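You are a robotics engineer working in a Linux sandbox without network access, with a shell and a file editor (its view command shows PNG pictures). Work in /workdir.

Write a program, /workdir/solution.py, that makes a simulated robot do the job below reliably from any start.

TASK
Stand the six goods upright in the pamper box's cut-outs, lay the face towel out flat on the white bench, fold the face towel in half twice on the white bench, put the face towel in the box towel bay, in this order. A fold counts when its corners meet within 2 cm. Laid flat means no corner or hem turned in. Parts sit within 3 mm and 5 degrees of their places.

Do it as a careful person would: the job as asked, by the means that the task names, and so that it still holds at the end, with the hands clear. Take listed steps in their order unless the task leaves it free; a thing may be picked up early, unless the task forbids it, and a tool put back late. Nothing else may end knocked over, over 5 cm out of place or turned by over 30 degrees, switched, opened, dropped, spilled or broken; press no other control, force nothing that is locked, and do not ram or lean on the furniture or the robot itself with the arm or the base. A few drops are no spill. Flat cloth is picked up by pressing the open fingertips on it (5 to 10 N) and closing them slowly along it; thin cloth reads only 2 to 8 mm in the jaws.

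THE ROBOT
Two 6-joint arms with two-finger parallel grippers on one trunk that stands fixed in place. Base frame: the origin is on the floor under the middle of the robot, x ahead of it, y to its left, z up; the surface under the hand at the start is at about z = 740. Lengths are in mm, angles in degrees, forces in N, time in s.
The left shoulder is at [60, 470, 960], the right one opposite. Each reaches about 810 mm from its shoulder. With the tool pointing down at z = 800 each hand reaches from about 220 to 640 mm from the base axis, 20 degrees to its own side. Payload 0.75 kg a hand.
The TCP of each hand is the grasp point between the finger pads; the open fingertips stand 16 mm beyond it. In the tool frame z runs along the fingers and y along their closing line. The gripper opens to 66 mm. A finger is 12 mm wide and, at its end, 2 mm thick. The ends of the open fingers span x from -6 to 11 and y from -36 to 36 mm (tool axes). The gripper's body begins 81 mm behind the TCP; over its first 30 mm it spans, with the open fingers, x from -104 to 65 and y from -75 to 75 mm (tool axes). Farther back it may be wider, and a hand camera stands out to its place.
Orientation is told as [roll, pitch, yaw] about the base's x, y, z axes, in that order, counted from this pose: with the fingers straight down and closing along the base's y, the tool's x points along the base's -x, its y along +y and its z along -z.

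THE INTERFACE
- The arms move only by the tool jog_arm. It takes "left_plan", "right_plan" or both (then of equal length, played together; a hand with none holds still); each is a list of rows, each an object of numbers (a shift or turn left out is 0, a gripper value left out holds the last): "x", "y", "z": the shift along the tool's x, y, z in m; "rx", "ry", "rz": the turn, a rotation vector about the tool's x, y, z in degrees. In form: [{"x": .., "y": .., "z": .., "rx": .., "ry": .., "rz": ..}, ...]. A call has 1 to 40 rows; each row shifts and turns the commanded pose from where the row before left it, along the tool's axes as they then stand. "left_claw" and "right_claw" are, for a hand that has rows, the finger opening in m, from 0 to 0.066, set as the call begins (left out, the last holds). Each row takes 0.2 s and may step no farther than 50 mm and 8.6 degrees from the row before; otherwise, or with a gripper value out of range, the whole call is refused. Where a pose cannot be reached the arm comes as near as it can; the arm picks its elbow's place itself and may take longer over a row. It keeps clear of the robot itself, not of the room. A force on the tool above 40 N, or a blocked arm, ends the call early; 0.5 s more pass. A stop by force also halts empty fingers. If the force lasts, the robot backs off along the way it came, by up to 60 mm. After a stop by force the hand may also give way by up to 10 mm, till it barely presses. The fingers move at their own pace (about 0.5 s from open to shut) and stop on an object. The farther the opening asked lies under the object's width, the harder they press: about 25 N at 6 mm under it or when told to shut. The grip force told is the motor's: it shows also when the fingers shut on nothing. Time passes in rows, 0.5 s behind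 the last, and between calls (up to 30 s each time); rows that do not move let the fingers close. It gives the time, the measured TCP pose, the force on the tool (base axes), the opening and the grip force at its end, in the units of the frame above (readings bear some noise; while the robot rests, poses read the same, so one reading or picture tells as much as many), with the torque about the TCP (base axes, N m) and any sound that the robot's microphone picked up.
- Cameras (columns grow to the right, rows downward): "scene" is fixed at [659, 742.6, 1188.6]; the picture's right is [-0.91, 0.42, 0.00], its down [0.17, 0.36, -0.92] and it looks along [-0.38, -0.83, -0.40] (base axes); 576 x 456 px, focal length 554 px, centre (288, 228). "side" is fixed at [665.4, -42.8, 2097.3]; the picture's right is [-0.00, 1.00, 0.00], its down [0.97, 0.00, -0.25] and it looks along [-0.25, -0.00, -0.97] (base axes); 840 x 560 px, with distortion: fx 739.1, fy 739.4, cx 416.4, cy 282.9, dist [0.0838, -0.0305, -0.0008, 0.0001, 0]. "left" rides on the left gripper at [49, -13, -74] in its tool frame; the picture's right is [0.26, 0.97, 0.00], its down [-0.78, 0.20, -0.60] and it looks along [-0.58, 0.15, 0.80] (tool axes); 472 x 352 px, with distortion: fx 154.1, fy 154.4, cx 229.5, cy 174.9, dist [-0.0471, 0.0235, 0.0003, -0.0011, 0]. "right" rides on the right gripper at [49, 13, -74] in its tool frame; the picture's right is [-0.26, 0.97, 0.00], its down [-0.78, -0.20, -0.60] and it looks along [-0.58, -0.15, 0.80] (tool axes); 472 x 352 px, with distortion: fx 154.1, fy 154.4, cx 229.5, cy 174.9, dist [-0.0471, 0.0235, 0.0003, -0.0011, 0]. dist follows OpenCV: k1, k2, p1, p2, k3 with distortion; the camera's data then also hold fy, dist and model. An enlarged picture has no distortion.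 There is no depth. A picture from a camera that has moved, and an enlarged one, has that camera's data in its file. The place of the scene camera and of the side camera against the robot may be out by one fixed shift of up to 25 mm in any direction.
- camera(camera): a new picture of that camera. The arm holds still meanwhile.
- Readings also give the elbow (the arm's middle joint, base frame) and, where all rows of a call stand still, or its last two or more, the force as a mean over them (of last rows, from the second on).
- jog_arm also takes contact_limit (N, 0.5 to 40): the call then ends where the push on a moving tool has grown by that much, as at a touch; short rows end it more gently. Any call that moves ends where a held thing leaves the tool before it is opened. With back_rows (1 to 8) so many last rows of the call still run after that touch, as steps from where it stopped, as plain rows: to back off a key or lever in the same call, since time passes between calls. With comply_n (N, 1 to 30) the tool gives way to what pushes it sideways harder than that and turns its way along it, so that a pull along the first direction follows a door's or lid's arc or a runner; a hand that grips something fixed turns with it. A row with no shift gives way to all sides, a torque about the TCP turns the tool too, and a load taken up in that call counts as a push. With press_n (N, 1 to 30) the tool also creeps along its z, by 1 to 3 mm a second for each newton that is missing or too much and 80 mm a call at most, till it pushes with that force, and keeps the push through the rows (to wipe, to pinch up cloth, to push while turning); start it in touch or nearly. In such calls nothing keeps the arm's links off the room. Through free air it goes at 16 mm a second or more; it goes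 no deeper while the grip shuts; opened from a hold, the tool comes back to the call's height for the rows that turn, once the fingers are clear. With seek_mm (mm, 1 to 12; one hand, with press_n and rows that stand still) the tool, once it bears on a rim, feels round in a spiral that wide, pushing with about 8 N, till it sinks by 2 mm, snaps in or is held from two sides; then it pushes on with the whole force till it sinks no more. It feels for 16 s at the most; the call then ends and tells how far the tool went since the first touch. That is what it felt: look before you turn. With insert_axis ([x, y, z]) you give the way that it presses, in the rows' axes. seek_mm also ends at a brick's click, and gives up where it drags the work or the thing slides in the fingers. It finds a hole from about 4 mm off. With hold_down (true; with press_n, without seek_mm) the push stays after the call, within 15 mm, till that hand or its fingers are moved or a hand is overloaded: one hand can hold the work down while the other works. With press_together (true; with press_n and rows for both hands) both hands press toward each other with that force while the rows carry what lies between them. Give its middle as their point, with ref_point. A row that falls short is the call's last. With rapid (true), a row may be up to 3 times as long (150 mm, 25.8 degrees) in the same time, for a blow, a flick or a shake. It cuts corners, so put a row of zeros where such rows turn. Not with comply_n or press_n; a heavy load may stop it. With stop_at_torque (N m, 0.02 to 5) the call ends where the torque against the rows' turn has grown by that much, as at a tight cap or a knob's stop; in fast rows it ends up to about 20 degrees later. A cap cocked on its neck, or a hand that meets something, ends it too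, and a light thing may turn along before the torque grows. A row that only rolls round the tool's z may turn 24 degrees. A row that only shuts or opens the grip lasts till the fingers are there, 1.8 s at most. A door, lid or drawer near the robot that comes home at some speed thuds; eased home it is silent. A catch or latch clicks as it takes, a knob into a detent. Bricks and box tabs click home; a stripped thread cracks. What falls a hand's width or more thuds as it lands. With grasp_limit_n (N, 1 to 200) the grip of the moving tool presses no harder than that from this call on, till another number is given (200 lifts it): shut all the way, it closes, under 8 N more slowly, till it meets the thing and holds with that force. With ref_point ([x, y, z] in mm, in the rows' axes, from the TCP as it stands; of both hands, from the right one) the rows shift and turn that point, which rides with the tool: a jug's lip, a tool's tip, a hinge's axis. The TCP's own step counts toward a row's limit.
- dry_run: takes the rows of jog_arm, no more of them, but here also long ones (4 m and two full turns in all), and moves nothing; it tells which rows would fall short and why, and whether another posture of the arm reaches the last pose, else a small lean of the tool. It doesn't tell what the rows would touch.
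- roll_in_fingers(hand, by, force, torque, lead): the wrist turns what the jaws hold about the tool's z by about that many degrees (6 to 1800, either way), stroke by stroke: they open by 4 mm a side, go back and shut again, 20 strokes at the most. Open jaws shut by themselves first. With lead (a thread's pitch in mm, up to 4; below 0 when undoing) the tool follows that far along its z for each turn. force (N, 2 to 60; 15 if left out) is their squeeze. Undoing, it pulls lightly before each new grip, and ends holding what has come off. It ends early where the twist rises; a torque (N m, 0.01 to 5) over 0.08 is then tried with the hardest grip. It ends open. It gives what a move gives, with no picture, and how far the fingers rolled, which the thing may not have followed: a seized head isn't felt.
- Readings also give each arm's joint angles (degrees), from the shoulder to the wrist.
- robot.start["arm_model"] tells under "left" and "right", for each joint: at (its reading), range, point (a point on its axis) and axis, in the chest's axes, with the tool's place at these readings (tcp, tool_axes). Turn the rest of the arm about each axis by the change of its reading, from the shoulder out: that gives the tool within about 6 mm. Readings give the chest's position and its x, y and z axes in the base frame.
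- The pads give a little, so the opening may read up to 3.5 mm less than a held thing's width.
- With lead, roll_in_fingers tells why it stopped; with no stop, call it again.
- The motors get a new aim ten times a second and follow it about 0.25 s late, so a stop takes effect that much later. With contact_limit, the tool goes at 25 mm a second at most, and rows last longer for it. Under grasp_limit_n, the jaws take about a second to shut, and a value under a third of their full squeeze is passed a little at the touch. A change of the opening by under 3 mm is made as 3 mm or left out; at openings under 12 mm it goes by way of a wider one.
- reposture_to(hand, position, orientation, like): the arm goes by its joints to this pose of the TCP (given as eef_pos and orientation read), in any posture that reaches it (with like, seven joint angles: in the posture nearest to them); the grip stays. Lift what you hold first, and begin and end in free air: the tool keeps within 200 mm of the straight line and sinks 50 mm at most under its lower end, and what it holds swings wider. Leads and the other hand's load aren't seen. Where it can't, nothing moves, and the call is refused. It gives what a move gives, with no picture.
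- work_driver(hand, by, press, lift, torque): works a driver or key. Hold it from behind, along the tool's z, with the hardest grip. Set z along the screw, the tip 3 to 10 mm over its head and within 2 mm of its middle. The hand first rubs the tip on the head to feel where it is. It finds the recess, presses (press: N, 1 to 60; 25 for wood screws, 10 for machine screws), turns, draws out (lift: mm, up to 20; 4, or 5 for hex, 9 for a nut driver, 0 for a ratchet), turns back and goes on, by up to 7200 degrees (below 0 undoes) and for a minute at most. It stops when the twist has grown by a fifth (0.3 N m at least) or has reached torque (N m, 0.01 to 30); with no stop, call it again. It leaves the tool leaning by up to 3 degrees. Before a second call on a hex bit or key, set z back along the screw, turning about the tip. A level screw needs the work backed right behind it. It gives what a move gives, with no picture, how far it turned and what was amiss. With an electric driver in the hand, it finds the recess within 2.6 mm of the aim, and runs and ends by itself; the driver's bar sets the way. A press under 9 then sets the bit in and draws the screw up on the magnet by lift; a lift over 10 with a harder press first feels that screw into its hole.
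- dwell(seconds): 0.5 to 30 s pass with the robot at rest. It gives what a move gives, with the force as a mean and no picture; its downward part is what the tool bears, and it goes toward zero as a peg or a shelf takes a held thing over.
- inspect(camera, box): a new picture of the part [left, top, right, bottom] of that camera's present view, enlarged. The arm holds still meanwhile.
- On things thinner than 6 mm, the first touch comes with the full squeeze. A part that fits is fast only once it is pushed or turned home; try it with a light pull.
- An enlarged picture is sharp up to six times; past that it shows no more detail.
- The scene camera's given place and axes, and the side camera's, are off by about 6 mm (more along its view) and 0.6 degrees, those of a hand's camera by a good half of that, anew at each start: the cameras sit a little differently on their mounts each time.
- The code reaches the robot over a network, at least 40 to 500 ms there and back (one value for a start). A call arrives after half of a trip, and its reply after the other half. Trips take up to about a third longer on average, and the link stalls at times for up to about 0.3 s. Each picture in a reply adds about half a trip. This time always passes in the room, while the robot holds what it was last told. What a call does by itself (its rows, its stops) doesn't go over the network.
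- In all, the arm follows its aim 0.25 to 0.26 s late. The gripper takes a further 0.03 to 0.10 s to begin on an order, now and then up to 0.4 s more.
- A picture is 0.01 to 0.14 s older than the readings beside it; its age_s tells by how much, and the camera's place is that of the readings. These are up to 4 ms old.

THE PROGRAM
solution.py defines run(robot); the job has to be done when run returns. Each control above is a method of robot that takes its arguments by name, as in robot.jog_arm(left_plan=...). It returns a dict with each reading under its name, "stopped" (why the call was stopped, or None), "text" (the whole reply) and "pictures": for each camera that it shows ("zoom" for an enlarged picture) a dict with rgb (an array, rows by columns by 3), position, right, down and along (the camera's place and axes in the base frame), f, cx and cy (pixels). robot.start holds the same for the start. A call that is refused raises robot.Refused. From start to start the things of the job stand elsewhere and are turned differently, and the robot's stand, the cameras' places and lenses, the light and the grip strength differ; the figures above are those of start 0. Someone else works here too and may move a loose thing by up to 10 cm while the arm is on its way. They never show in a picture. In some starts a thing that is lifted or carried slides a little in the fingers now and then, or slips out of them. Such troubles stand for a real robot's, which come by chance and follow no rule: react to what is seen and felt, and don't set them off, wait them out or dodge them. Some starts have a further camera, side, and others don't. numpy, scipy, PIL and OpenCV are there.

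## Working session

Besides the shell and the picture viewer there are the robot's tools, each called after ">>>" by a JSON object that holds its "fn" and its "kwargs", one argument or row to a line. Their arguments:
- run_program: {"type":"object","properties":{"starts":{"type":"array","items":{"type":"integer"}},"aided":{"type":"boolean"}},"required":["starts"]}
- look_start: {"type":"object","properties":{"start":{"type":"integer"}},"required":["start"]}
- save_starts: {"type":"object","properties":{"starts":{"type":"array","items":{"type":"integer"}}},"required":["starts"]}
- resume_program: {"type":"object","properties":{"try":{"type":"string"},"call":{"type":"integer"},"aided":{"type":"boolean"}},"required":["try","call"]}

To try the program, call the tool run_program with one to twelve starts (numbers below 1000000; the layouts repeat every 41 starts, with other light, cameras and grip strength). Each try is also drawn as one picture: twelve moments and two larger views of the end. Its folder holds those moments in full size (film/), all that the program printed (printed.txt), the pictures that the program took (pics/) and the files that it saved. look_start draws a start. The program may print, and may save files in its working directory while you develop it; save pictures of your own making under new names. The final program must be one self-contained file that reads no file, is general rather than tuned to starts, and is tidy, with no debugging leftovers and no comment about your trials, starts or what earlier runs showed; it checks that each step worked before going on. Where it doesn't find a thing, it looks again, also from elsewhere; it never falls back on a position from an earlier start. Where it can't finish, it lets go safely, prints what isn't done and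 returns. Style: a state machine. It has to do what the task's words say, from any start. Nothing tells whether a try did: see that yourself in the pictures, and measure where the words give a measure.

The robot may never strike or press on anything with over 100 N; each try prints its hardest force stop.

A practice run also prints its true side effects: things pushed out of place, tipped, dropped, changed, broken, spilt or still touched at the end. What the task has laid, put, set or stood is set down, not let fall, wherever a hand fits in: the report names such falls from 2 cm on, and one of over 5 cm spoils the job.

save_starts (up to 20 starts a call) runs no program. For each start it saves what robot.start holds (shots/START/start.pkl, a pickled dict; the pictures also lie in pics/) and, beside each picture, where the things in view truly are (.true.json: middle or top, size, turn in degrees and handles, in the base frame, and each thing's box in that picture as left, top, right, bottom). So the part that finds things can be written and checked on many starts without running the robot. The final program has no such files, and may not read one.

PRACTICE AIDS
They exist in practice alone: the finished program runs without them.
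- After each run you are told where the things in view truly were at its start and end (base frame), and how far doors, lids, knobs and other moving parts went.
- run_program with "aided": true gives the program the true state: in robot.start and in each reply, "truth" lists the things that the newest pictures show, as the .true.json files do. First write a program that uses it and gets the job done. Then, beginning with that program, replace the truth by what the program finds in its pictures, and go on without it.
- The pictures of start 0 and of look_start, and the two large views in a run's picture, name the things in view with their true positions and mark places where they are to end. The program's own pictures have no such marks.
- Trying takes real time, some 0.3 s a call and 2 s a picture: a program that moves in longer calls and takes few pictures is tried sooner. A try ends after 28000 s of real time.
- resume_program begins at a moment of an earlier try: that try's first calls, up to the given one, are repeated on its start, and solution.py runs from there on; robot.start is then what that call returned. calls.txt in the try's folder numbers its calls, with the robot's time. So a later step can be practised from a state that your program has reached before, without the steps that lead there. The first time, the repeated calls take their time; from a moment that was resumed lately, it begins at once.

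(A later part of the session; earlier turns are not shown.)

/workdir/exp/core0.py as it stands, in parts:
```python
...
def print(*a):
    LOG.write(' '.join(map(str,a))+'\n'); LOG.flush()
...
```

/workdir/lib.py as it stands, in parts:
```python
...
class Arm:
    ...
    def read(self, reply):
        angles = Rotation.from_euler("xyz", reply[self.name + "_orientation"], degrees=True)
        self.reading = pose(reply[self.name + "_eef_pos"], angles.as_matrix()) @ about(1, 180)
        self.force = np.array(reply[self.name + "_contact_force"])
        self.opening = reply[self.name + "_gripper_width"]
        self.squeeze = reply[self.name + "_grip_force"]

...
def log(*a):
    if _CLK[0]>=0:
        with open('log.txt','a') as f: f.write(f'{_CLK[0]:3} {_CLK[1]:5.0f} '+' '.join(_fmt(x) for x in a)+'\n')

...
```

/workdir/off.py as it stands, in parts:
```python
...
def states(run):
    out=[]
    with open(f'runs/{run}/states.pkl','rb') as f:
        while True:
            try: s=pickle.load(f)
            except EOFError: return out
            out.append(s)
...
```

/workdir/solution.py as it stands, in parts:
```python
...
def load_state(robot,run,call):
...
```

>>> {"fn": "run_program", "kwargs": {
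  "starts": [41,42,43,44,45,46,47,48,49,50,51,81],
  "aided": true
}}

```text
start 41: the program ran to its end; ended at 1946 s after 881 calls; force stops 2, the hardest at 40 N; side effects: none; picture: runs/092_start41/film.png
truly, at the start (base frame, mm): pamper box middle [485.0, -47.0, 760.0], turned -107.0 degrees; lip balm middle [310.0, -234.0, 773.0], turned -150.0 degrees; guest soap middle [629.0, -286.0, 764.0], turned -65.0 degrees; salts tube middle [389.0, -354.0, 784.0], turned 130.0 degrees; butter tin middle [278.0, -389.0, 761.0], turned 138.0 degrees; bath oil bottle middle [565.0, -235.0, 781.0], turned -40.0 degrees; beeswax candle middle [472.0, -354.0, 764.0], turned -112.0 degrees; face towel middle [387.0, 321.0, 762.0], its own corners [[456.0, 363.0, 767.0], [410.0, 280.0, 742.0], [455.0, 287.0, 743.0], [296.0, 423.0, 743.0]], 23% lying open; white bench top [540.0, 60.0, 740.0], turned -90.0 degrees; box towel bay top [423.0, -28.0, 744.0], turned -107.0 degrees
truly, at the end (base frame, mm): pamper box middle [493.0, -54.0, 760.0], turned -109.0 degrees; lip balm middle [576.0, -14.0, 787.0], turned -154.0 degrees; guest soap middle [556.0, -74.0, 778.0], turned -109.0 degrees; salts tube middle [533.0, -137.0, 798.0], turned 157.0 degrees; butter tin middle [633.0, -39.0, 775.0], turned -113.0 degrees; bath oil bottle middle [613.0, -98.0, 795.0], turned -20.0 degrees; beeswax candle middle [592.0, -154.0, 778.0], turned -109.0 degrees; face towel middle [435.0, -42.0, 757.0], its own corners [[389.0, 58.0, 747.0], [405.0, 59.0, 749.0], [481.0, 37.0, 750.0], [399.0, 56.0, 762.0]], 30% lying open; white bench top [540.0, 60.0, 740.0], turned -90.0 degrees; box towel bay top [432.0, -33.0, 744.0], turned -109.0 degrees

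start 42: the program ran to its end; ended at 1634 s after 706 calls; force stops 0; side effects: none; picture: runs/092_start42/film.png
truly, at the start (base frame, mm): pamper box middle [496.0, -34.0, 760.0], turned 88.0 degrees; lip balm middle [482.0, -333.0, 773.0], turned -92.0 degrees; guest soap middle [297.0, -451.0, 764.0], turned 34.0 degrees; salts tube middle [363.0, -457.0, 784.0], turned 22.0 degrees; butter tin middle [429.0, -216.0, 761.0], turned -10.0 degrees; bath oil bottle middle [427.0, -366.0, 781.0], turned 134.0 degrees; beeswax candle middle [350.0, -384.0, 764.0], turned -1.0 degrees; face towel middle [343.0, 310.0, 763.0], its own corners [[419.0, 335.0, 749.0], [354.0, 270.0, 742.0], [416.0, 281.0, 743.0], [269.0, 413.0, 743.0]], 22% lying open; white bench top [490.0, 60.0, 740.0], turned -90.0 degrees; box towel bay top [561.0, -36.0, 744.0], turned 88.0 degrees
truly, at the end (base frame, mm): pamper box middle [492.0, -36.0, 760.0], turned 89.0 degrees; lip balm middle [425.0, -101.0, 787.0], turned -54.0 degrees; guest soap middle [426.0, -36.0, 778.0], turned 89.0 degrees; salts tube middle [428.0, 31.0, 798.0], turned 14.0 degrees; butter tin middle [364.0, -95.0, 775.0], turned 5.0 degrees; bath oil bottle middle [365.0, -33.0, 795.0], turned 178.0 degrees; beeswax candle middle [366.0, 27.0, 778.0], turned -31.0 degrees; face towel middle [554.0, -36.0, 756.0], its own corners [[628.0, -111.0, 759.0], [628.0, -108.0, 752.0], [618.0, -108.0, 747.0], [612.0, -108.0, 771.0]], 26% lying open; white bench top [490.0, 60.0, 740.0], turned -90.0 degrees; box towel bay top [557.0, -37.0, 744.0], turned 89.0 degrees

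start 43: the program ran to its end; ended at 1456 s after 685 calls; force stops 0; side effects: none; picture: runs/092_start43/film.png
truly, at the start (base frame, mm): pamper box middle [475.0, -24.0, 760.0], turned 116.0 degrees; lip balm middle [463.0, -349.0, 773.0], turned -134.0 degrees; guest soap middle [290.0, -363.0, 764.0], turned 94.0 degrees; salts tube middle [488.0, -232.0, 784.0], turned 48.0 degrees; butter tin middle [449.0, -434.0, 761.0], turned -147.0 degrees; bath oil bottle middle [627.0, -454.0, 781.0], turned 71.0 degrees; beeswax candle middle [568.0, -301.0, 764.0], turned -146.0 degrees; face towel middle [445.0, 340.0, 761.0], its own corners [[513.0, 342.0, 775.0], [452.0, 292.0, 743.0], [508.0, 276.0, 743.0], [383.0, 466.0, 743.0]], 25% lying open; white bench top [590.0, 60.0, 740.0], turned -90.0 degrees; box towel bay top [533.0, 4.0, 744.0], turned 116.0 degrees
truly, at the end (base frame, mm): pamper box middle [474.0, -31.0, 760.0], turned 117.0 degrees; lip balm middle [447.0, -120.0, 787.0], turned -100.0 degrees; guest soap middle [417.0, -63.0, 778.0], turned -63.0 degrees; salts tube middle [387.0, -3.0, 798.0], turned 74.0 degrees; butter tin middle [389.0, -144.0, 775.0], turned -80.0 degrees; bath oil bottle middle [361.0, -88.0, 795.0], turned -154.0 degrees; beeswax candle middle [334.0, -35.0, 778.0], turned -124.0 degrees; face towel middle [534.0, -12.0, 758.0], its own corners [[572.0, 87.0, 760.0], [599.0, 23.0, 749.0], [560.0, 92.0, 748.0], [567.0, 97.0, 754.0]], 28% lying open; white bench top [590.0, 60.0, 740.0], turned -90.0 degrees; box towel bay top [532.0, -1.0, 744.0], turned 117.0 degrees

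start 44: the program ran to its end; ended at 1737 s after 790 calls; force stops 1, the hardest at 40 N; side effects: none; picture: runs/092_start44/film.png
truly, at the start (base frame, mm): pamper box middle [390.0, 47.0, 760.0], turned -87.0 degrees; lip balm middle [518.0, -394.0, 773.0], turned 40.0 degrees; guest soap middle [321.0, -171.0, 764.0], turned -149.0 degrees; salts tube middle [595.0, -292.0, 784.0], turned -28.0 degrees; butter tin middle [328.0, -310.0, 761.0], turned 94.0 degrees; bath oil bottle middle [224.0, -202.0, 781.0], turned -116.0 degrees; beeswax candle middle [440.0, -128.0, 764.0], turned -145.0 degrees; face towel middle [428.0, 300.0, 762.0], its own corners [[498.0, 329.0, 776.0], [443.0, 256.0, 743.0], [501.0, 270.0, 743.0], [349.0, 405.0, 743.0]], 23% lying open; white bench top [540.0, 110.0, 740.0], turned -90.0 degrees; box towel bay top [325.0, 43.0, 744.0], turned -87.0 degrees
truly, at the end (base frame, mm): pamper box middle [401.0, 39.0, 760.0], turned -90.0 degrees; lip balm middle [465.0, 105.0, 787.0], turned 12.0 degrees; guest soap middle [466.0, 42.0, 778.0], turned -89.0 degrees; salts tube middle [466.0, -25.0, 798.0], turned 11.0 degrees; butter tin middle [527.0, 101.0, 775.0], turned 41.0 degrees; bath oil bottle middle [527.0, 39.0, 795.0], turned 180.0 degrees; beeswax candle middle [528.0, -21.0, 778.0], turned 150.0 degrees; face towel middle [398.0, 189.0, 755.0], its own corners [[539.0, 283.0, 743.0], [484.0, 142.0, 754.0], [393.0, 170.0, 760.0], [243.0, 283.0, 744.0]], 50% lying open; white bench top [540.0, 110.0, 740.0], turned -90.0 degrees; box towel bay top [336.0, 39.0, 744.0], turned -90.0 degrees
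Stopped because the towel would not lie as it should. Not done: the towel is not folded twice; the towel is not in the bay.

start 45: the program ran to its end; ended at 1943 s after 935 calls; force stops 0; side effects: none; picture: runs/092_start45/film.png
truly, at the start (base frame, mm): pamper box middle [449.0, -92.0, 760.0], turned -83.0 degrees; lip balm middle [232.0, -186.0, 773.0], turned 138.0 degrees; guest soap middle [407.0, -486.0, 764.0], turned -143.0 degrees; salts tube middle [445.0, -289.0, 784.0], turned 47.0 degrees; butter tin middle [658.0, -370.0, 761.0], turned 170.0 degrees; bath oil bottle middle [322.0, -346.0, 781.0], turned 32.0 degrees; beeswax candle middle [435.0, -405.0, 764.0], turned -100.0 degrees; face towel middle [442.0, 225.0, 764.0], its own corners [[518.0, 259.0, 751.0], [459.0, 185.0, 743.0], [515.0, 202.0, 743.0], [343.0, 317.0, 743.0]], 23% lying open; white bench top [540.0, -40.0, 740.0], turned -90.0 degrees; box towel bay top [385.0, -100.0, 744.0], turned -83.0 degrees
truly, at the end (base frame, mm): pamper box middle [446.0, -98.0, 760.0], turned -85.0 degrees; lip balm middle [504.0, -26.0, 787.0], turned 167.0 degrees; guest soap middle [511.0, -90.0, 778.0], turned -84.0 degrees; salts tube middle [517.0, -157.0, 798.0], turned 30.0 degrees; butter tin middle [567.0, -25.0, 775.0], turned -176.0 degrees; bath oil bottle middle [573.0, -88.0, 795.0], turned 5.0 degrees; beeswax candle middle [579.0, -147.0, 778.0], turned -84.0 degrees; face towel middle [378.0, -98.0, 757.0], its own corners [[318.0, -168.0, 748.0], [321.0, -171.0, 778.0], [317.0, -186.0, 763.0], [323.0, -181.0, 756.0]], 26% lying open; white bench top [540.0, -40.0, 740.0], turned -90.0 degrees; box towel bay top [382.0, -104.0, 744.0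], turned -85.0 degrees

start 46: the program ran to its end; ended at 1804 s after 841 calls; force stops 2, the hardest at 40 N; side effects: none; picture: runs/092_start46/film.png
truly, at the start (base frame, mm): pamper box middle [464.0, -1.0, 760.0], turned -87.0 degrees; lip balm middle [507.0, -383.0, 773.0], turned 5.0 degrees; guest soap middle [393.0, -423.0, 764.0], turned -166.0 degrees; salts tube middle [324.0, -238.0, 784.0], turned -110.0 degrees; butter tin middle [355.0, -163.0, 761.0], turned -119.0 degrees; bath oil bottle middle [658.0, -205.0, 781.0], turned -142.0 degrees; beeswax candle middle [376.0, -356.0, 764.0], turned -78.0 degrees; face towel middle [394.0, 273.0, 763.0], its own corners [[468.0, 318.0, 752.0], [416.0, 238.0, 743.0], [464.0, 256.0, 743.0], [292.0, 358.0, 743.0]], 22% lying open; white bench top [590.0, 60.0, 740.0], turned -90.0 degrees; box towel bay top [400.0, -4.0, 744.0], turned -87.0 degrees
truly, at the end (base frame, mm): pamper box middle [472.0, -9.0, 760.0], turned -89.0 degrees; lip balm middle [536.0, 58.0, 787.0], turned 50.0 degrees; guest soap middle [537.0, -5.0, 778.0], turned -89.0 degrees; salts tube middle [537.0, -73.0, 798.0], turned -102.0 degrees; butter tin middle [598.0, 53.0, 775.0], turned -20.0 degrees; bath oil bottle middle [598.0, -8.0, 795.0], turned -90.0 degrees; beeswax candle middle [600.0, -68.0, 778.0], turned -89.0 degrees; face towel middle [404.0, -8.0, 756.0], its own corners [[337.0, -76.0, 747.0], [337.0, -71.0, 774.0], [336.0, -87.0, 761.0], [338.0, -89.0, 751.0]], 27% lying open; white bench top [590.0, 60.0, 740.0], turned -90.0 degrees; box towel bay top [407.0, -10.0, 744.0], turned -89.0 degrees

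start 47: the program ran to its end; ended at 1727 s after 819 calls; force stops 0; side effects: none; picture: runs/092_start47/film.png
truly, at the start (base frame, mm): pamper box middle [441.0, -31.0, 760.0], turned -90.0 degrees; lip balm middle [420.0, -190.0, 773.0], turned 8.0 degrees; guest soap middle [345.0, -368.0, 764.0], turned 57.0 degrees; salts tube middle [406.0, -265.0, 784.0], turned -62.0 degrees; butter tin middle [236.0, -372.0, 761.0], turned 174.0 degrees; bath oil bottle middle [486.0, -249.0, 781.0], turned 152.0 degrees; beeswax candle middle [263.0, -267.0, 764.0], turned 131.0 degrees; face towel middle [361.0, 272.0, 761.0], its own corners [[429.0, 289.0, 766.0], [386.0, 216.0, 743.0], [445.0, 251.0, 743.0], [260.0, 374.0, 743.0]], 26% lying open; white bench top [490.0, 60.0, 740.0], turned -90.0 degrees; box towel bay top [376.0, -31.0, 744.0], turned -90.0 degrees
truly, at the end (base frame, mm): pamper box middle [451.0, -38.0, 760.0], turned -93.0 degrees; lip balm middle [519.0, 25.0, 787.0], turned 81.0 degrees; guest soap middle [516.0, -40.0, 778.0], turned 88.0 degrees; salts tube middle [513.0, -106.0, 798.0], turned -57.0 degrees; butter tin middle [581.0, 16.0, 775.0], turned 106.0 degrees; bath oil bottle middle [577.0, -46.0, 795.0], turned 177.0 degrees; beeswax candle middle [575.0, -105.0, 778.0], turned 28.0 degrees; face towel middle [397.0, 143.0, 748.0], its own corners [[522.0, 61.0, 743.0], [565.0, 243.0, 747.0], [274.0, 297.0, 743.0], [271.0, 18.0, 743.0]], 74% lying open; white bench top [490.0, 60.0, 740.0], turned -90.0 degrees; box towel bay top [386.0, -35.0, 744.0], turned -93.0 degrees
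Stopped because the towel would not lie as it should. Not done: the towel is not folded twice; the towel is not in the bay.

start 48: the program ran to its end; ended at 1577 s after 741 calls; force stops 0; side effects: none; picture: runs/092_start48/film.png
truly, at the start (base frame, mm): pamper box middle [524.0, 26.0, 760.0], turned -91.0 degrees; lip balm middle [449.0, -230.0, 773.0], turned 69.0 degrees; guest soap middle [475.0, -296.0, 764.0], turned -141.0 degrees; salts tube middle [398.0, -296.0, 784.0], turned 38.0 degrees; butter tin middle [282.0, -311.0, 761.0], turned 24.0 degrees; bath oil bottle middle [555.0, -184.0, 781.0], turned -11.0 degrees; beeswax candle middle [319.0, -181.0, 764.0], turned -158.0 degrees; face towel middle [475.0, 332.0, 764.0], its own corners [[551.0, 366.0, 753.0], [494.0, 291.0, 743.0], [550.0, 309.0, 743.0], [378.0, 425.0, 743.0]], 23% lying open; white bench top [590.0, 60.0, 740.0], turned -90.0 degrees; box towel bay top [459.0, 27.0, 744.0], turned -91.0 degrees
truly, at the end (base frame, mm): pamper box middle [533.0, 17.0, 760.0], turned -94.0 degrees; lip balm middle [603.0, 79.0, 787.0], turned 156.0 degrees; guest soap middle [597.0, 15.0, 778.0], turned -94.0 degrees; salts tube middle [593.0, -52.0, 798.0], turned 49.0 degrees; butter tin middle [664.0, 69.0, 775.0], turned -31.0 degrees; bath oil bottle middle [660.0, 8.0, 795.0], turned 86.0 degrees; beeswax candle middle [656.0, -52.0, 778.0], turned -154.0 degrees; face towel middle [475.0, 44.0, 760.0], its own corners [[395.0, -31.0, 765.0], [391.0, -45.0, 751.0], [394.0, -34.0, 747.0], [428.0, 150.0, 760.0]], 32% lying open; white bench top [590.0, 60.0, 740.0], turned -90.0 degrees; box towel bay top [468.0, 22.0, 744.0], turned -94.0 degrees

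start 49: the program ran to its end; ended at 1624 s after 738 calls; force stops 0; side effects: none; picture: runs/092_start49/film.png
truly, at the start (base frame, mm): pamper box middle [474.0, -78.0, 760.0], turned -82.0 degrees; lip balm middle [486.0, -422.0, 773.0], turned 49.0 degrees; guest soap middle [663.0, -289.0, 764.0], turned 147.0 degrees; salts tube middle [286.0, -436.0, 784.0], turned -45.0 degrees; butter tin middle [377.0, -261.0, 761.0], turned -143.0 degrees; bath oil bottle middle [475.0, -325.0, 781.0], turned -140.0 degrees; beeswax candle middle [560.0, -409.0, 764.0], turned 61.0 degrees; face towel middle [373.0, 201.0, 763.0], its own corners [[449.0, 217.0, 749.0], [386.0, 157.0, 742.0], [443.0, 166.0, 743.0], [289.0, 297.0, 743.0]], 22% lying open; white bench top [540.0, 10.0, 740.0], turned -90.0 degrees; box towel bay top [410.0, -87.0, 744.0], turned -82.0 degrees
truly, at the end (base frame, mm): pamper box middle [482.0, -85.0, 760.0], turned -84.0 degrees; lip balm middle [541.0, -12.0, 787.0], turned 101.0 degrees; guest soap middle [546.0, -76.0, 778.0], turned -84.0 degrees; salts tube middle [553.0, -143.0, 798.0], turned -16.0 degrees; butter tin middle [603.0, -11.0, 775.0], turned -54.0 degrees; bath oil bottle middle [608.0, -73.0, 795.0], turned 6.0 degrees; beeswax candle middle [615.0, -132.0, 778.0], turned 96.0 degrees; face towel middle [414.0, -87.0, 756.0], its own corners [[351.0, -158.0, 748.0], [364.0, -164.0, 776.0], [357.0, -175.0, 762.0], [356.0, -173.0, 756.0]], 26% lying open; white bench top [540.0, 10.0, 740.0], turned -90.0 degrees; box towel bay top [418.0, -91.0, 744.0], turned -84.0 degrees

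start 50: the program ran to its end; ended at 1737 s after 795 calls; force stops 2, the hardest at 40 N; side effects: none; picture: runs/092_start50/film.png
truly, at the start (base frame, mm): pamper box middle [568.0, -77.0, 760.0], turned -74.0 degrees; lip balm middle [492.0, -343.0, 773.0], turned -58.0 degrees; guest soap middle [402.0, -371.0, 764.0], turned 42.0 degrees; salts tube middle [516.0, -260.0, 784.0], turned 59.0 degrees; butter tin middle [659.0, -438.0, 761.0], turned 35.0 degrees; bath oil bottle middle [622.0, -323.0, 781.0], turned 35.0 degrees; beeswax candle middle [319.0, -296.0, 764.0], turned 80.0 degrees; face towel middle [428.0, 235.0, 763.0], its own corners [[501.0, 323.0, 745.0], [441.0, 194.0, 743.0], [500.0, 219.0, 743.0], [337.0, 327.0, 743.0]], 23% lying open; white bench top [590.0, 10.0, 740.0], turned -90.0 degrees; box towel bay top [505.0, -95.0, 744.0], turned -74.0 degrees
truly, at the end (base frame, mm): pamper box middle [574.0, -85.0, 760.0], turned -76.0 degrees; lip balm middle [621.0, -5.0, 787.0], turned -8.0 degrees; guest soap middle [636.0, -66.0, 778.0], turned 104.0 degrees; salts tube middle [653.0, -132.0, 798.0], turned 50.0 degrees; butter tin middle [682.0, 6.0, 775.0], turned 71.0 degrees; bath oil bottle middle [697.0, -54.0, 795.0], turned 15.0 degrees; beeswax candle middle [713.0, -112.0, 778.0], turned 165.0 degrees; face towel middle [454.0, 58.0, 748.0], its own corners [[610.0, 30.0, 743.0], [372.0, -85.0, 743.0], [296.0, 167.0, 745.0], [585.0, 198.0, 745.0]], 68% lying open; white bench top [590.0, 10.0, 740.0], turned -90.0 degrees; box towel bay top [511.0, -101.0, 744.0], turned -76.0 degrees
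Stopped because the towel would not lie as it should. Not done: the towel is not folded twice; the towel is not in the bay.

start 51: the program ran to its end; ended at 1592 s after 750 calls; force stops 0; side effects: none; picture: runs/092_start51/film.png
truly, at the start (base frame, mm): pamper box middle [480.0, 20.0, 760.0], turned 82.0 degrees; lip balm middle [229.0, -290.0, 773.0], turned -151.0 degrees; guest soap middle [294.0, -252.0, 764.0], turned 32.0 degrees; salts tube middle [583.0, -337.0, 784.0], turned -112.0 degrees; butter tin middle [478.0, -181.0, 761.0], turned -3.0 degrees; bath oil bottle middle [584.0, -167.0, 781.0], turned 57.0 degrees; beeswax candle middle [403.0, -284.0, 764.0], turned -17.0 degrees; face towel middle [334.0, 350.0, 763.0], its own corners [[415.0, 362.0, 768.0], [341.0, 301.0, 743.0], [400.0, 303.0, 743.0], [265.0, 464.0, 743.0]], 24% lying open; white bench top [490.0, 110.0, 740.0], turned -90.0 degrees; box towel bay top [545.0, 11.0, 744.0], turned 82.0 degrees
truly, at the end (base frame, mm): pamper box middle [481.0, 16.0, 760.0], turned 83.0 degrees; lip balm middle [409.0, -42.0, 787.0], turned -142.0 degrees; guest soap middle [415.0, 22.0, 778.0], turned 84.0 degrees; salts tube middle [423.0, 88.0, 798.0], turned -67.0 degrees; butter tin middle [348.0, -29.0, 775.0], turned -2.0 degrees; bath oil bottle middle [354.0, 32.0, 795.0], turned 82.0 degrees; beeswax candle middle [362.0, 92.0, 778.0], turned 23.0 degrees; face towel middle [540.0, 31.0, 765.0], its own corners [[595.0, -72.0, 758.0], [486.0, 118.0, 799.0], [599.0, -57.0, 747.0], [608.0, -72.0, 748.0]], 28% lying open; white bench top [490.0, 110.0, 740.0], turned -90.0 degrees; box towel bay top [545.0, 9.0, 744.0], turned 83.0 degrees

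start 81: the program ran to its end; ended at 3170 s after 1681 calls; force stops 0; side effects: none; picture: runs/092_start81/film.png
truly, at the start (base frame, mm): pamper box middle [614.0, -152.0, 760.0], turned -106.0 degrees; lip balm middle [589.0, -428.0, 773.0], turned 171.0 degrees; guest soap middle [368.0, -472.0, 764.0], turned 68.0 degrees; salts tube middle [693.0, -332.0, 784.0], turned 92.0 degrees; butter tin middle [352.0, -215.0, 761.0], turned 108.0 degrees; bath oil bottle middle [437.0, -372.0, 781.0], turned -107.0 degrees; beeswax candle middle [587.0, -349.0, 764.0], turned 172.0 degrees; face towel middle [464.0, 266.0, 763.0], its own corners [[539.0, 334.0, 771.0], [483.0, 227.0, 743.0], [541.0, 251.0, 743.0], [375.0, 354.0, 743.0]], 24% lying open; white bench top [640.0, 10.0, 740.0], turned -90.0 degrees; box towel bay top [551.0, -134.0, 744.0], turned -106.0 degrees
truly, at the end (base frame, mm): pamper box middle [618.0, -157.0, 760.0], turned -108.0 degrees; lip balm middle [701.0, -115.0, 787.0], turned -147.0 degrees; guest soap middle [680.0, -176.0, 778.0], turned 72.0 degrees; salts tube middle [660.0, -240.0, 798.0], turned 173.0 degrees; butter tin middle [758.0, -139.0, 775.0], turned 46.0 degrees; bath oil bottle middle [738.0, -198.0, 795.0], turned -18.0 degrees; beeswax candle middle [721.0, -255.0, 778.0], turned -168.0 degrees; face towel middle [472.0, 28.0, 747.0], its own corners [[623.0, -30.0, 751.0], [347.0, -58.0, 760.0], [334.0, -56.0, 745.0], [615.0, -34.0, 743.0]], 49% lying open; white bench top [640.0, 10.0, 740.0], turned -90.0 degrees; box towel bay top [556.0, -137.0, 744.0], turned -108.0 degrees
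Stopped because the towel would not lie as it should. Not done: the towel is not folded twice; the towel is not in the bay.
```

```bash
cd /workdir && python3 - 92 92 < sum.py; python3 - 092 < chain.py
```

```text
092_start41 1942s c sv sb sb ++++++ P@175 i t i t i t S (0.94) i b i b i b F@335  [4.25 12.92] [-4.98 1.1] i h i h i h F@401 {24.0} i q i q ST@449 {17.0} ib U (0.52) i t S (0.85) i t i t S (0.94) i t i t S (0.97) i t U !!660<stopped in row 4 (left hand): the held thing l> i b i b F@703  [-3.43 12.18] [-7.85 3.38] i h i h i h F@767 !!778<the fingers have no hold of the towel> i h F@789 {22.4} i q i q ST@836 {95.0} ib R R fin
092_start42 1630s c sv ++++++ P@156 i t i t S (0.96) i b i b i b F@293  [0.41 12.99] [-6.93 2.22] i h i h i h F@360 {16.6} i q i q ST@407 {13.5} ib U (0.56) i t S (0.79) i t S (0.96) i b i b F@549  [1.69 6.1] [-3.31 5.84] i h i h i h F@616 {18.9} i q i q ST@664 {16.5} ib R R fin
092_start43 1452s c sv ++++++ P@157 i t i t S (0.99) i b i b F@260  [3.33 10.9] [-3.85 5.12] i h i h i h F@326 {17.0} i q i q ST@375 {17.8} ib U (0.43) i t S (0.62) i t S (0.99) i b i b F@523  [3.84 13.05] [-0.05 4.0] i h i h i h F@594 {17.7} i q i q ST@643 {81.3} ib R R fin
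092_start44 1733s c sv + sb +++++ P@165 i t i t i t S (0.98) i b F@270  [5.67 14.14] [-1.21 8.97] i h i h i h F@335 {19.7} i q i q ST@384 {14.6} ib U (0.3) i t S !!453<a pose is out of reach> i t i t S (0.89) i t S !!530<the fingers have no hold of the towel> i t i t S (0.9) i t i b i b i b i b t S (0.87) i t U (0.64) i t S (0.72) i R R fin
092_start45 1939s c sv sb ++++++ P@169 i t i t S (0.59) i t i t i t S (0.95) i b i b i t i b t S (0.97) i t i t S (0.97) i b i b i b i b t U (0.39) i t S (0.41) i t U (0.58) i t i t i t i t S (0.99) i b F@758  [-0.41 15.99] [-7.18 6.82] i h i h i h F@825 {23.0} i q i q i q ST@891 {17.1} ib R R fin
092_start46 1800s c sv sb !!58<the butter tin is no longer where it was> sv sb ++++++ P@197 i t i t i t S (0.33) i t S (0.71) i t i t S (0.98) i b i b F@406  [1.79 11.04] [-7.08 3.86] i h i h i h F@472 {15.8} i q i q ST@520 {14.3} ib U (0.51) i t S (0.73) i t i t S (0.96) i b i b F@684  [7.62 14.21] [-1.13 4.97] i h i h i h F@752 {35.8} i q i q ST@799 {18.1} ib R R fin
092_start47 1724s c sv sb !!58<the butter tin is no longer where it was> sv ++++++ P@183 i t i t i t S (0.98) i b i b i b i b t S !!376<stopped in row 1 (right hand): the held thing > i t S (0.67) i t U (0.51) i t S (0.63) i t i t S (0.98) i b i b i b i b t S (0.97) i b i b i b i b t S (0.97) i b i b i R R fin
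092_start48 1573s c sv sb !!50<the fingers missed the box's wall> sv sb ++++++ P@184 i t i t i t S (0.99) i b i b F@310  [-2.58 10.12] [-6.95 1.29] i h i h i h F@375 {15.7} i q i q ST@422 {13.0} ib U (0.61) i t S (0.82) i t S (0.96) i b i b i b F@587  [2.33 12.15] [3.55 8.21] i h i h i h F@652 {18.6} i q i q ST@699 {BAD} ib R R fin
092_start49 1620s c sv sb ++++++ P@168 i t i t S (0.99) i b F@252  [-0.93 11.01] [-6.98 3.04] i h i h i h F@318 {17.2} i q i q ST@365 {14.0} ib U (0.37) i t S (0.63) i t S (0.73) i t U (0.41) i t S (0.58) i t S (0.98) i b F@579  [6.79 13.11] [-4.1 5.93] i h i h i h F@647 {20.1} i q i q ST@694 {18.4} ib R R fin
092_start50 1733s c sv sb ++++++ P@169 i t i t i t S (1.0) i b F@270  [2.69 12.07] [-1.1 3.97] i h i h i h F@336 {21.3} i q i q ST@386 {15.0} ib U (0.36) i t S (0.85) i t i t S (0.96) i b F@529  [6.48 14.25] [-0.33 8.99] i h i h i h F@595 {BAD} i U (0.39) i t S (0.63) i t i t S (0.8) i t i t S (0.99) i R R fin
092_start51 1587s c sv + sb +++++ P@165 i t i t S (0.98) i b i b F@276  [0.99 10.0] [-7.0 2.99] i h i h i h F@341 {18.9} i q i q ST@390 {BAD} ib U (0.41) i t S (0.55) i !!488<the towel's outline is not to be seen all roun> i t S (0.99) i b i t S (0.99) i b F@593  [-0.26 11.0] [-0.07 3.0] i h i h i h F@660 {20.6} i q i q ST@708 {BAD} ib R R fin
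092_start81 3167s c sv sd sb ++++++ P@181 i t i t S (0.97) i b i b F@284  [4.81 12.08] [-2.13 7.97] i h i h i h i h i h i h i h i h i h i h i h i h i h i h i h i h i h i h i h i h i h i h i h i h i h i h i h i h i h i h i h i h i h i h i h i h i h i h i h i h i h i h i h i h i h i h i h i h i h i h i h i h i h i h i h i h i h i h i h i h i h i h i h i h i h i h i R R fin
092s41 1942 d0 d12 A@244<3.6,4.2>(0.94) FLAT
    U6.1(0.52) 1@504<7.2,3.8>(0.85) d0 Aj@559<4.0,2.9>(0.94) d0 Aj@618<3.8,3.6>(0.97) U4.2 !!660[stopped in row 4(left hand): the held thing left ] FLAT
    !!778[the fingers have no hold of the towel] FLAT
   
092s42 1630 d14 A@200<6.3,4.1>(0.96) FLAT
    U4.9(0.56) 0j@463<4.4,6.3>(0.79) Aj@496<3.7,4.2>(0.96) FLAT
   
092s43 1452 d0 A@202<3.7,4.3>(0.99) FLAT
    U3.4(0.43) 0h@436<9.0,6.5>(0.62) Aj@468<4.7,4.0>(0.99) FLAT
   
092s44 1733 d0 d11 A@234<4.5,5.2>(0.98) FLAT
    U7.8(0.3) 1@441<4.1,7.4> !!453[a pose is out of reach] d49 Aj@495<6.2,7.8>(0.89) 0j@524<9.0,0.0> !!530[the fingers have no hold of the towel] d0 Aj@570<4.1,4.5>(0.9) d0 Aj@699<6.0,4.3>(0.87) U4.9(0.64) 1h@756<3.9,9.0>(0.72)
092s45 1939 d0 1@213<4.6,8.0>(0.59) d0 d29 1h@297<6.7,4.6>(0.95) d56 1j@406<4.0,4.2>(0.97) d55 Aj@457<3.6,3.6>(0.97) U4.2(0.39) 0@587<8.0,3.6>(0.41) U4.0(0.58) d0 d7 d9 Aj@728<3.4,4.0>(0.99) FLAT
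   
092s46 1800 d0 d21 A@265<4.6,4.6>(0.33) 1@297<5.4,13.2>(0.71) d55 Aj@354<4.8,5.0>(0.98) FLAT
    U4.0(0.51) 1@575<6.6,4.2>(0.73) d52 Aj@631<3.6,3.8>(0.96) FLAT
   
092s47 1724 d21 d4 A@255<5.1,4.8>(0.98) Aj@364<4.4,3.1> !!376[stopped in row 1(right hand): the held thing left] 1@393<4.1,3.4>(0.67) U3.7(0.51) 1@461<6.8,3.7>(0.63) d0 Aj@526<6.1,4.4>(0.98) Aj@631<4.4,5.8>(0.97) Aj@734<4.4,3.7>(0.97)
092s48 1573 d0 d12 A@250<4.0,4.0>(0.99) FLAT
    U4.3(0.61) 0h@476<8.2,6.6>(0.82) Aj@508<4.0,4.0>(0.96) FLAT
   
092s49 1620 d15 A@214<3.6,3.9>(0.99) FLAT
    U6.9(0.37) 1@422<7.8,5.4>(0.63) 0j@455<6.1,7.2>(0.73) U4.2(0.41) 0@517<4.5,4.0>(0.58) A@550<3.9,4.2>(0.98) FLAT
   
092s50 1733 d0 d10 A@238<2.3,3.9>(1.0) FLAT
    U3.9(0.36) 1@442<3.9,4.4>(0.85) d46 Aj@502<3.9,5.2>(0.96) FLAT
    U4.7(0.39) 0j@654<4.9,9.1>(0.63) d17 Aj@708<3.1,3.9>(0.8) d53 Aj@760<3.9,4.7>(0.99)
092s51 1587 d0 A@208<4.6,3.8>(0.98) FLAT
    U6.8(0.41) 0j@447<7.1,9.4>(0.55) !!488[the towel's outline is not to be seen all round] A@503<4.0,4.0>(0.99) 1j@561<4.2,5.6>(0.99) FLAT
   
092s81 3167 d12 1@225<6.0,4.5>(0.97) FLAT
   
```

```bash
cd /workdir && python3 - <<'P'
import glob,re
for d in sorted(glob.glob('runs/092*')):
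    L=open(d+'/log.txt').read().splitlines();st=''
    out=''
    for l in L:
        w=l.split()
        if w[2]=='==': st=w[3]
        if st in('stow','inspect_bay'):
            if w[2]=='before': out=d[9:]+' '+w[0]+' '+l[l.find('SPREAD'):]
            if w[2]=='corner': cor=l[l.rfind('['):]
            if w[2]=='down': out+=' dn'+l[l.find('right')+5:][:22]
            if w[2]=='pinched': out+=' P'+re.findall(r'\[(-?[\d.]+) ',l)[0]
            if w[2]=='route': out+=' rt '+' '.join(w[3:6])
            if w[2]=='verdict': print(out,'->',w[3],' '.join(w[4:6]));
P
grep -h STOPPED runs/092*/log.txt | cut -c1-170; grep -l STOPPED runs/092*/log.txt
```

```text
start41 454 SPREAD 22.8 3:[0.0 0.0] 0:[3.0 -7.0] 1:[1.0 -3.0] 2:[22.0 5.0] z [ 3.  8. 16. 21.] dn', '[-1.19 -1.3 -1.48] P9.1 rt 90 26.02 36.00 -> return_box SPREAD 17.0
start41 841 SPREAD 21.9 2:[0.0 0.0] 0:[-13.0 -17.0] 1:[-5.0 -6.0] 3:[-4.0 -12.0] z [ 5.  8. 13. 23.] dn', '[-3.19 -2.55 -1.4] P6.8 rt 90 26.00 36.00 -> unfold SPREAD 95.0
start42 411 SPREAD 17.0 3:[0.0 0.0] 0:[1.0 -5.0] 1:[-10.0 -2.0] 2:[5.0 6.0] z [ 3.  9. 14. 23.] dn', '[-1.68 -1.45 -2.23 P8.2 rt -90 16.82 36.00 -> return_box SPREAD 13.5
start42 668 SPREAD 19.2 2:[0.0 0.0] 1:[-2.0 -5.0] 0:[-6.0 -3.0] 3:[13.0 2.0] z [ 3.  8. 15. 23.] dn', '[-1.8 -1.88 -2.35] P8.7 rt -90 16.79 36.00 -> return_box SPREAD 16.5
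start43 379 SPREAD 17.0 3:[0.0 0.0] 0:[-2.0 -5.0] 1:[-6.0 -0.0] 2:[9.0 7.0] z [ 5. 12. 17. 24.] dn', '[-1.44 -2.73 -1.85 P8.1 rt -90 9.17 36.00 -> return_box SPREAD 17.8
start43 647 SPREAD 17.7 1:[0.0 0.0] 2:[-4.0 -3.0] 3:[-10.0 -3.0] 0:[8.0 -2.0] z [ 3. 12. 19. 23.] dn', '[-2.86 -2.84 -1.46 P7.8 rt -90 9.16 36.00 -> return_box SPREAD 81.3
start44 388 SPREAD 20.0 3:[0.0 0.0] 0:[-6.0 -8.0] 1:[-8.0 -2.0] 2:[12.0 -6.0] z [ 3.  8. 20. 24.] dn', '[-1.29 -2.05 -0.83 P9.0 rt -90 17.84 36.00 -> return_box SPREAD 14.6
start45 895 SPREAD 22.4 0:[0.0 0.0] 3:[-5.0 -10.0] 2:[-13.0 -8.0] 1:[9.0 -4.0] z [ 5. 13. 19. 34.] dn', '[-0.65 -3.22 -1.61 P7.8 rt -90 23.34 36.00 -> return_box SPREAD 17.1
start46 524 SPREAD 16.3 2:[0.0 0.0] 3:[-4.0 -6.0] 0:[-3.0 -3.0] 1:[11.0 2.0] z [ 3. 12. 17. 24.] dn', '[-2.45 -1.04 -1.8] P8.4 rt -90 18.75 36.00 -> return_box SPREAD 14.3
start46 803 SPREAD 19.4 0:[0.0 0.0] 3:[-2.0 -6.0] 2:[-4.0 1.0] 1:[12.0 7.0] z [ 3.  8. 18. 23.] dn', '[-2.02 -2.32 -1.91 P8.4 rt -90 18.73 36.00 -> return_box SPREAD 18.1
start48 426 SPREAD 17.2 3:[0.0 0.0] 0:[1.0 -4.0] 1:[-7.0 -9.0] 2:[10.0 -3.0] z [ 3.  9. 14. 22.] dn', '[-1.39 -2.62 -1.62 P8.6 rt -90 15.56 36.00 -> return_box SPREAD 13.0
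start48 703 SPREAD 19.1 3:[0.0 0.0] 2:[-8.0 -2.0] 1:[-16.0 -10.0] 0:[2.0 -9.0] z [ 3.  7.  9. 23.] dn', '[-1.76 -1.33 -1.63 P7.3 rt -90 15.54 36.00 -> unfold ERR(right,left) [143.64
start49 369 SPREAD 17.9 3:[0.0 0.0] 0:[0.0 -7.0] 1:[-6.0 -4.0] 2:[11.0 0.0] z [ 5. 11. 16. 22.] dn', '[-2.66 -1.34 -1.58 P7.9 rt -90 20.75 36.00 -> return_box SPREAD 14.0
start49 698 SPREAD 19.1 0:[0.0 0.0] 3:[-6.0 -8.0] 2:[-6.0 -10.0] 1:[12.0 -14.0] z [ 3. 10. 16. 24.] dn', '[-1.64 -1.45 -1.71 P7.9 rt -90 20.78 36.00 -> return_box SPREAD 18.4
start50 390 SPREAD 21.8 3:[0.0 0.0] 0:[-2.0 -4.0] 1:[-6.0 -5.0] 2:[16.0 -5.0] z [ 3.  8. 21. 22.] dn', '[-2.65 -3.27 -0.87 P8.1 rt -90 24.81 36.00 -> return_box SPREAD 15.0
start51 394 SPREAD 20.1 3:[0.0 0.0] 0:[-2.0 -4.0] 1:[-10.0 -6.0] 2:[10.0 -1.0] z [ 3. 10. 16. 24.] dn', '[-2.36 -2.73 -1.06 P8.5 rt -90 18.92 36.00 -> unfold ERR(right,left) [4.87
start51 712 SPREAD 20.8 1:[0.0 0.0] 2:[-2.0 -3.0] 3:[-20.0 -6.0] 0:[-8.0 1.0] z [ 3.  8.  8. 20.] dn', '[-3.04 -1.96 -0.93 P7.3 rt -90 18.91 36.00 -> unfold ERR(right,left) [-8.41
409   812 STOPPED stopped in row 2 (right hand): the force on the tool passed its limit at 40 N (the readings are from after the stop); the commanded pose is now the meas
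660  1436 STOPPED stopped in row 4 (left hand): the held thing left the tool; the commanded pose is now the measured one
775  1720 STOPPED stopped in row 2 (right hand): the force on the tool passed its limit at 40 N (the readings are from after the stop); the commanded pose is now the meas
624  1468 STOPPED stopped in row 3 (right hand): the held thing left the tool; the commanded pose is now the measured one
447   902 STOPPED stopped in row 1 (left hand): the force on the tool passed its limit at 40 N (the readings are from after the stop); the commanded pose is now the measu
303   578 STOPPED stopped in row 1 (left hand): the force on the tool passed its limit at 40 N (the readings are from after the stop); the commanded pose is now the measu
481   992 STOPPED stopped in row 1 (left hand): the force on the tool passed its limit at 40 N (the readings are from after the stop); the commanded pose is now the measu
376   718 STOPPED stopped in row 1 (right hand): the held thing left the tool; the commanded pose is now the measured one
344   667 STOPPED stopped in row 3 (right hand): the force on the tool passed its limit at 40 N (the readings are from after the stop); the commanded pose is now the meas
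603  1281 STOPPED stopped in row 2 (right hand): the force on the tool passed its limit at 40 N (the readings are from after the stop); the commanded pose is now the meas
runs/092_start41/log.txt
runs/092_start42/log.txt
runs/092_start44/log.txt
runs/092_start46/log.txt
runs/092_start47/log.txt
runs/092_start50/log.txt
```

```bash
cd /workdir && awk '$1>=284 && $1<=400' runs/092_start81/log.txt | grep -E "shape|dragged|== bring" | cut -c1-220 | head -24; echo; awk '$1>=270 && $1<=365' runs/092_start47/log.txt | grep -E "shape|dragged|== bring" | cut -c1-330; python3 - <<'P'
import sys
sys.argv=['x']
exec(open('/workdir/solution.py').read())
for run,call in (('092_start81',None),('092_start47',None),('092_start45',None),('092_start44',None)):
    with open(f'/workdir/runs/{run}/states.pkl','rb') as f:
        S=[]
        while True:
            try: S.append(_pk.load(f))
            except EOFError: break
    c=[s[0] for s in S if s[1]=='inspect_towel'][0]
    job,_=load_state(None,run,c);print(run,job.front)
P
```

```text
284   528 shape [292.8 287.05 293.91 295.79] [5.21 1.44 4.48 1.28] 0.97 [[313.66 -121.66] [606.43 -126.3] [621.05 160.38] [327.45 173.81]] | T [[326 176 743] [316 -122 743] [612 -124 746] [621 162 743]] open 1.0 top 749.
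284   528 == bring_flat 
310   589 shape [153.24 307.47 147.97 306.15] [4.5 8.33 2.56 3.49] 1.06 [[453.09 -126.81] [606.33 -127.14] [602.89 180.31] [454.92 179.34]] | T [[601 174 751] [598 -113 760] [593 -125 745] [603 166 743]] open 0.51 top 76
310   589 == bring_half 
323   615 dragged right 7 [5.19 -1.36 7.6] [-4.9 -11.7 5.7]  ERR(right,left) [13.0 -4.0] [8.0 5.0]
331   640 shape [151.21 313.84 148.87 289.7] [2.35 12.47 4.81 2.16] 1.03 [[305.64 79.34] [328.96 -70.06] [631.98 11.65] [585.77 153.17]] | T [[623 15 751] [340 -57 760] [327 -54 745] [616 9 743]] open 0.51 top 760.0
331   640 == bring_half 
342   655 dragged left 7 [3.53 1.35 9.69] [-10.3 11.1 6.8]  ERR(right,left) [9.0 4.0] [13.0 -5.0]
350   673 shape [149.62 307.84 144.32 299.66] [4.28 9.78 4.06 2.73] 1.02 [[315.51 93.71] [312.13 -55.87] [619.91 -49.59] [615.16 94.65]] | T [[615 -51 751] [329 -55 760] [316 -50 745] [607 -55 743]] open 0.52 top 760.0
350   673 == bring_half 
362   694 dragged left 7 [3.59 0.37 7.11] [11.3 -15.0 -2.9]  ERR(right,left) [9.0 4.0] [13.0 -5.0]
370   712 shape [148.84 307.88 145.51 298.01] [2.64 11.53 3.96 3.79] 1.02 [[317.46 89.78] [312.85 -58.99] [620.58 -49.27] [615.4 96.15]] | T [[616 -51 751] [329 -57 760] [317 -52 745] [607 -55 743]] open 0.52 top 760.0
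370   712 == bring_half 
383   733 dragged left 7 [3.2 -0.54 7.0] [10.9 -15.0 -1.5]  ERR(right,left) [9.0 4.0] [13.0 -5.0]
391   751 shape [148.7 308.52 145.33 298.39] [2.64 11.33 4.82 2.42] 1.02 [[316.64 88.88] [313.16 -59.78] [621.52 -49.85] [614.96 95.33]] | T [[617 -51 751] [329 -58 760] [316 -53 745] [608 -55 743]] open 0.52 top 760.0
391   751 == bring_half 

289   532 shape [281.42 281.03 283.15 293.68] [2.85 0.14 0.29 0.25] 0.92 [[298.88 -139.67] [580.04 -127.59] [588.29 153.31] [305.14 153.95]] | T [[301 163 743] [300 -135 743] [586 -127 744] [593 163 746]] open 0.98 top 752.0
289   532 == bring_flat 
302   554 dragged right 7 [-1.11 3.36 3.84] [9.6 11.6 -2.5]  ERR(right,left) [296.0 14.0] [-7.0 292.0] [290.0 9.0]
315   585 shape [290.0 289.36 279.09 295.55] [6.85 4.11 0.5 1.41] 0.94 [[298.32 -158.52] [587.88 -142.58] [579.25 146.65] [300.32 137.02]] | T [[297 147 743] [297 -151 743] [594 -137 744] [587 155 746]] open 1.0 top 749.0
315   585 == bring_flat 
327   599 dragged right 7 [6.03 -0.91 4.4] [8.2 13.0 -2.0]  ERR(right,left) [297.0 13.0] [-4.0 289.0] [293.0 3.0]
340   633 shape [289.17 277.09 288.17 290.84] [6.18 2.06 0.39 4.41] 0.93 [[285.34 -155.4] [574.14 -140.58] [573.52 136.51] [285.35 135.43]] | T [[282 146 743] [284 -152 743] [581 -139 744] [576 150 746]] open 1.0 top 749.0
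340   633 == bring_flat 
352   651 dragged left 7 [-0.85 -3.95 2.53] [9.5 -10.2 -0.9]  ERR(right,left) [293.0 -2.0] [-3.0 -297.0]
364   687 shape [287.38 288.32 286.38 293.68] [4.96 1.67 0.9 2.64] 0.94 [[282.08 -133.03] [569.46 -132.47] [575.97 155.78] [289.64 160.55]] | T [[283 169 743] [281 -129 743] [574 -131 744] [580 164 745]] open 1.0 top 748.0
364   687 == bring_flat 
092_start81 298
092_start47 226
092_start45 228
092_start44 212
```

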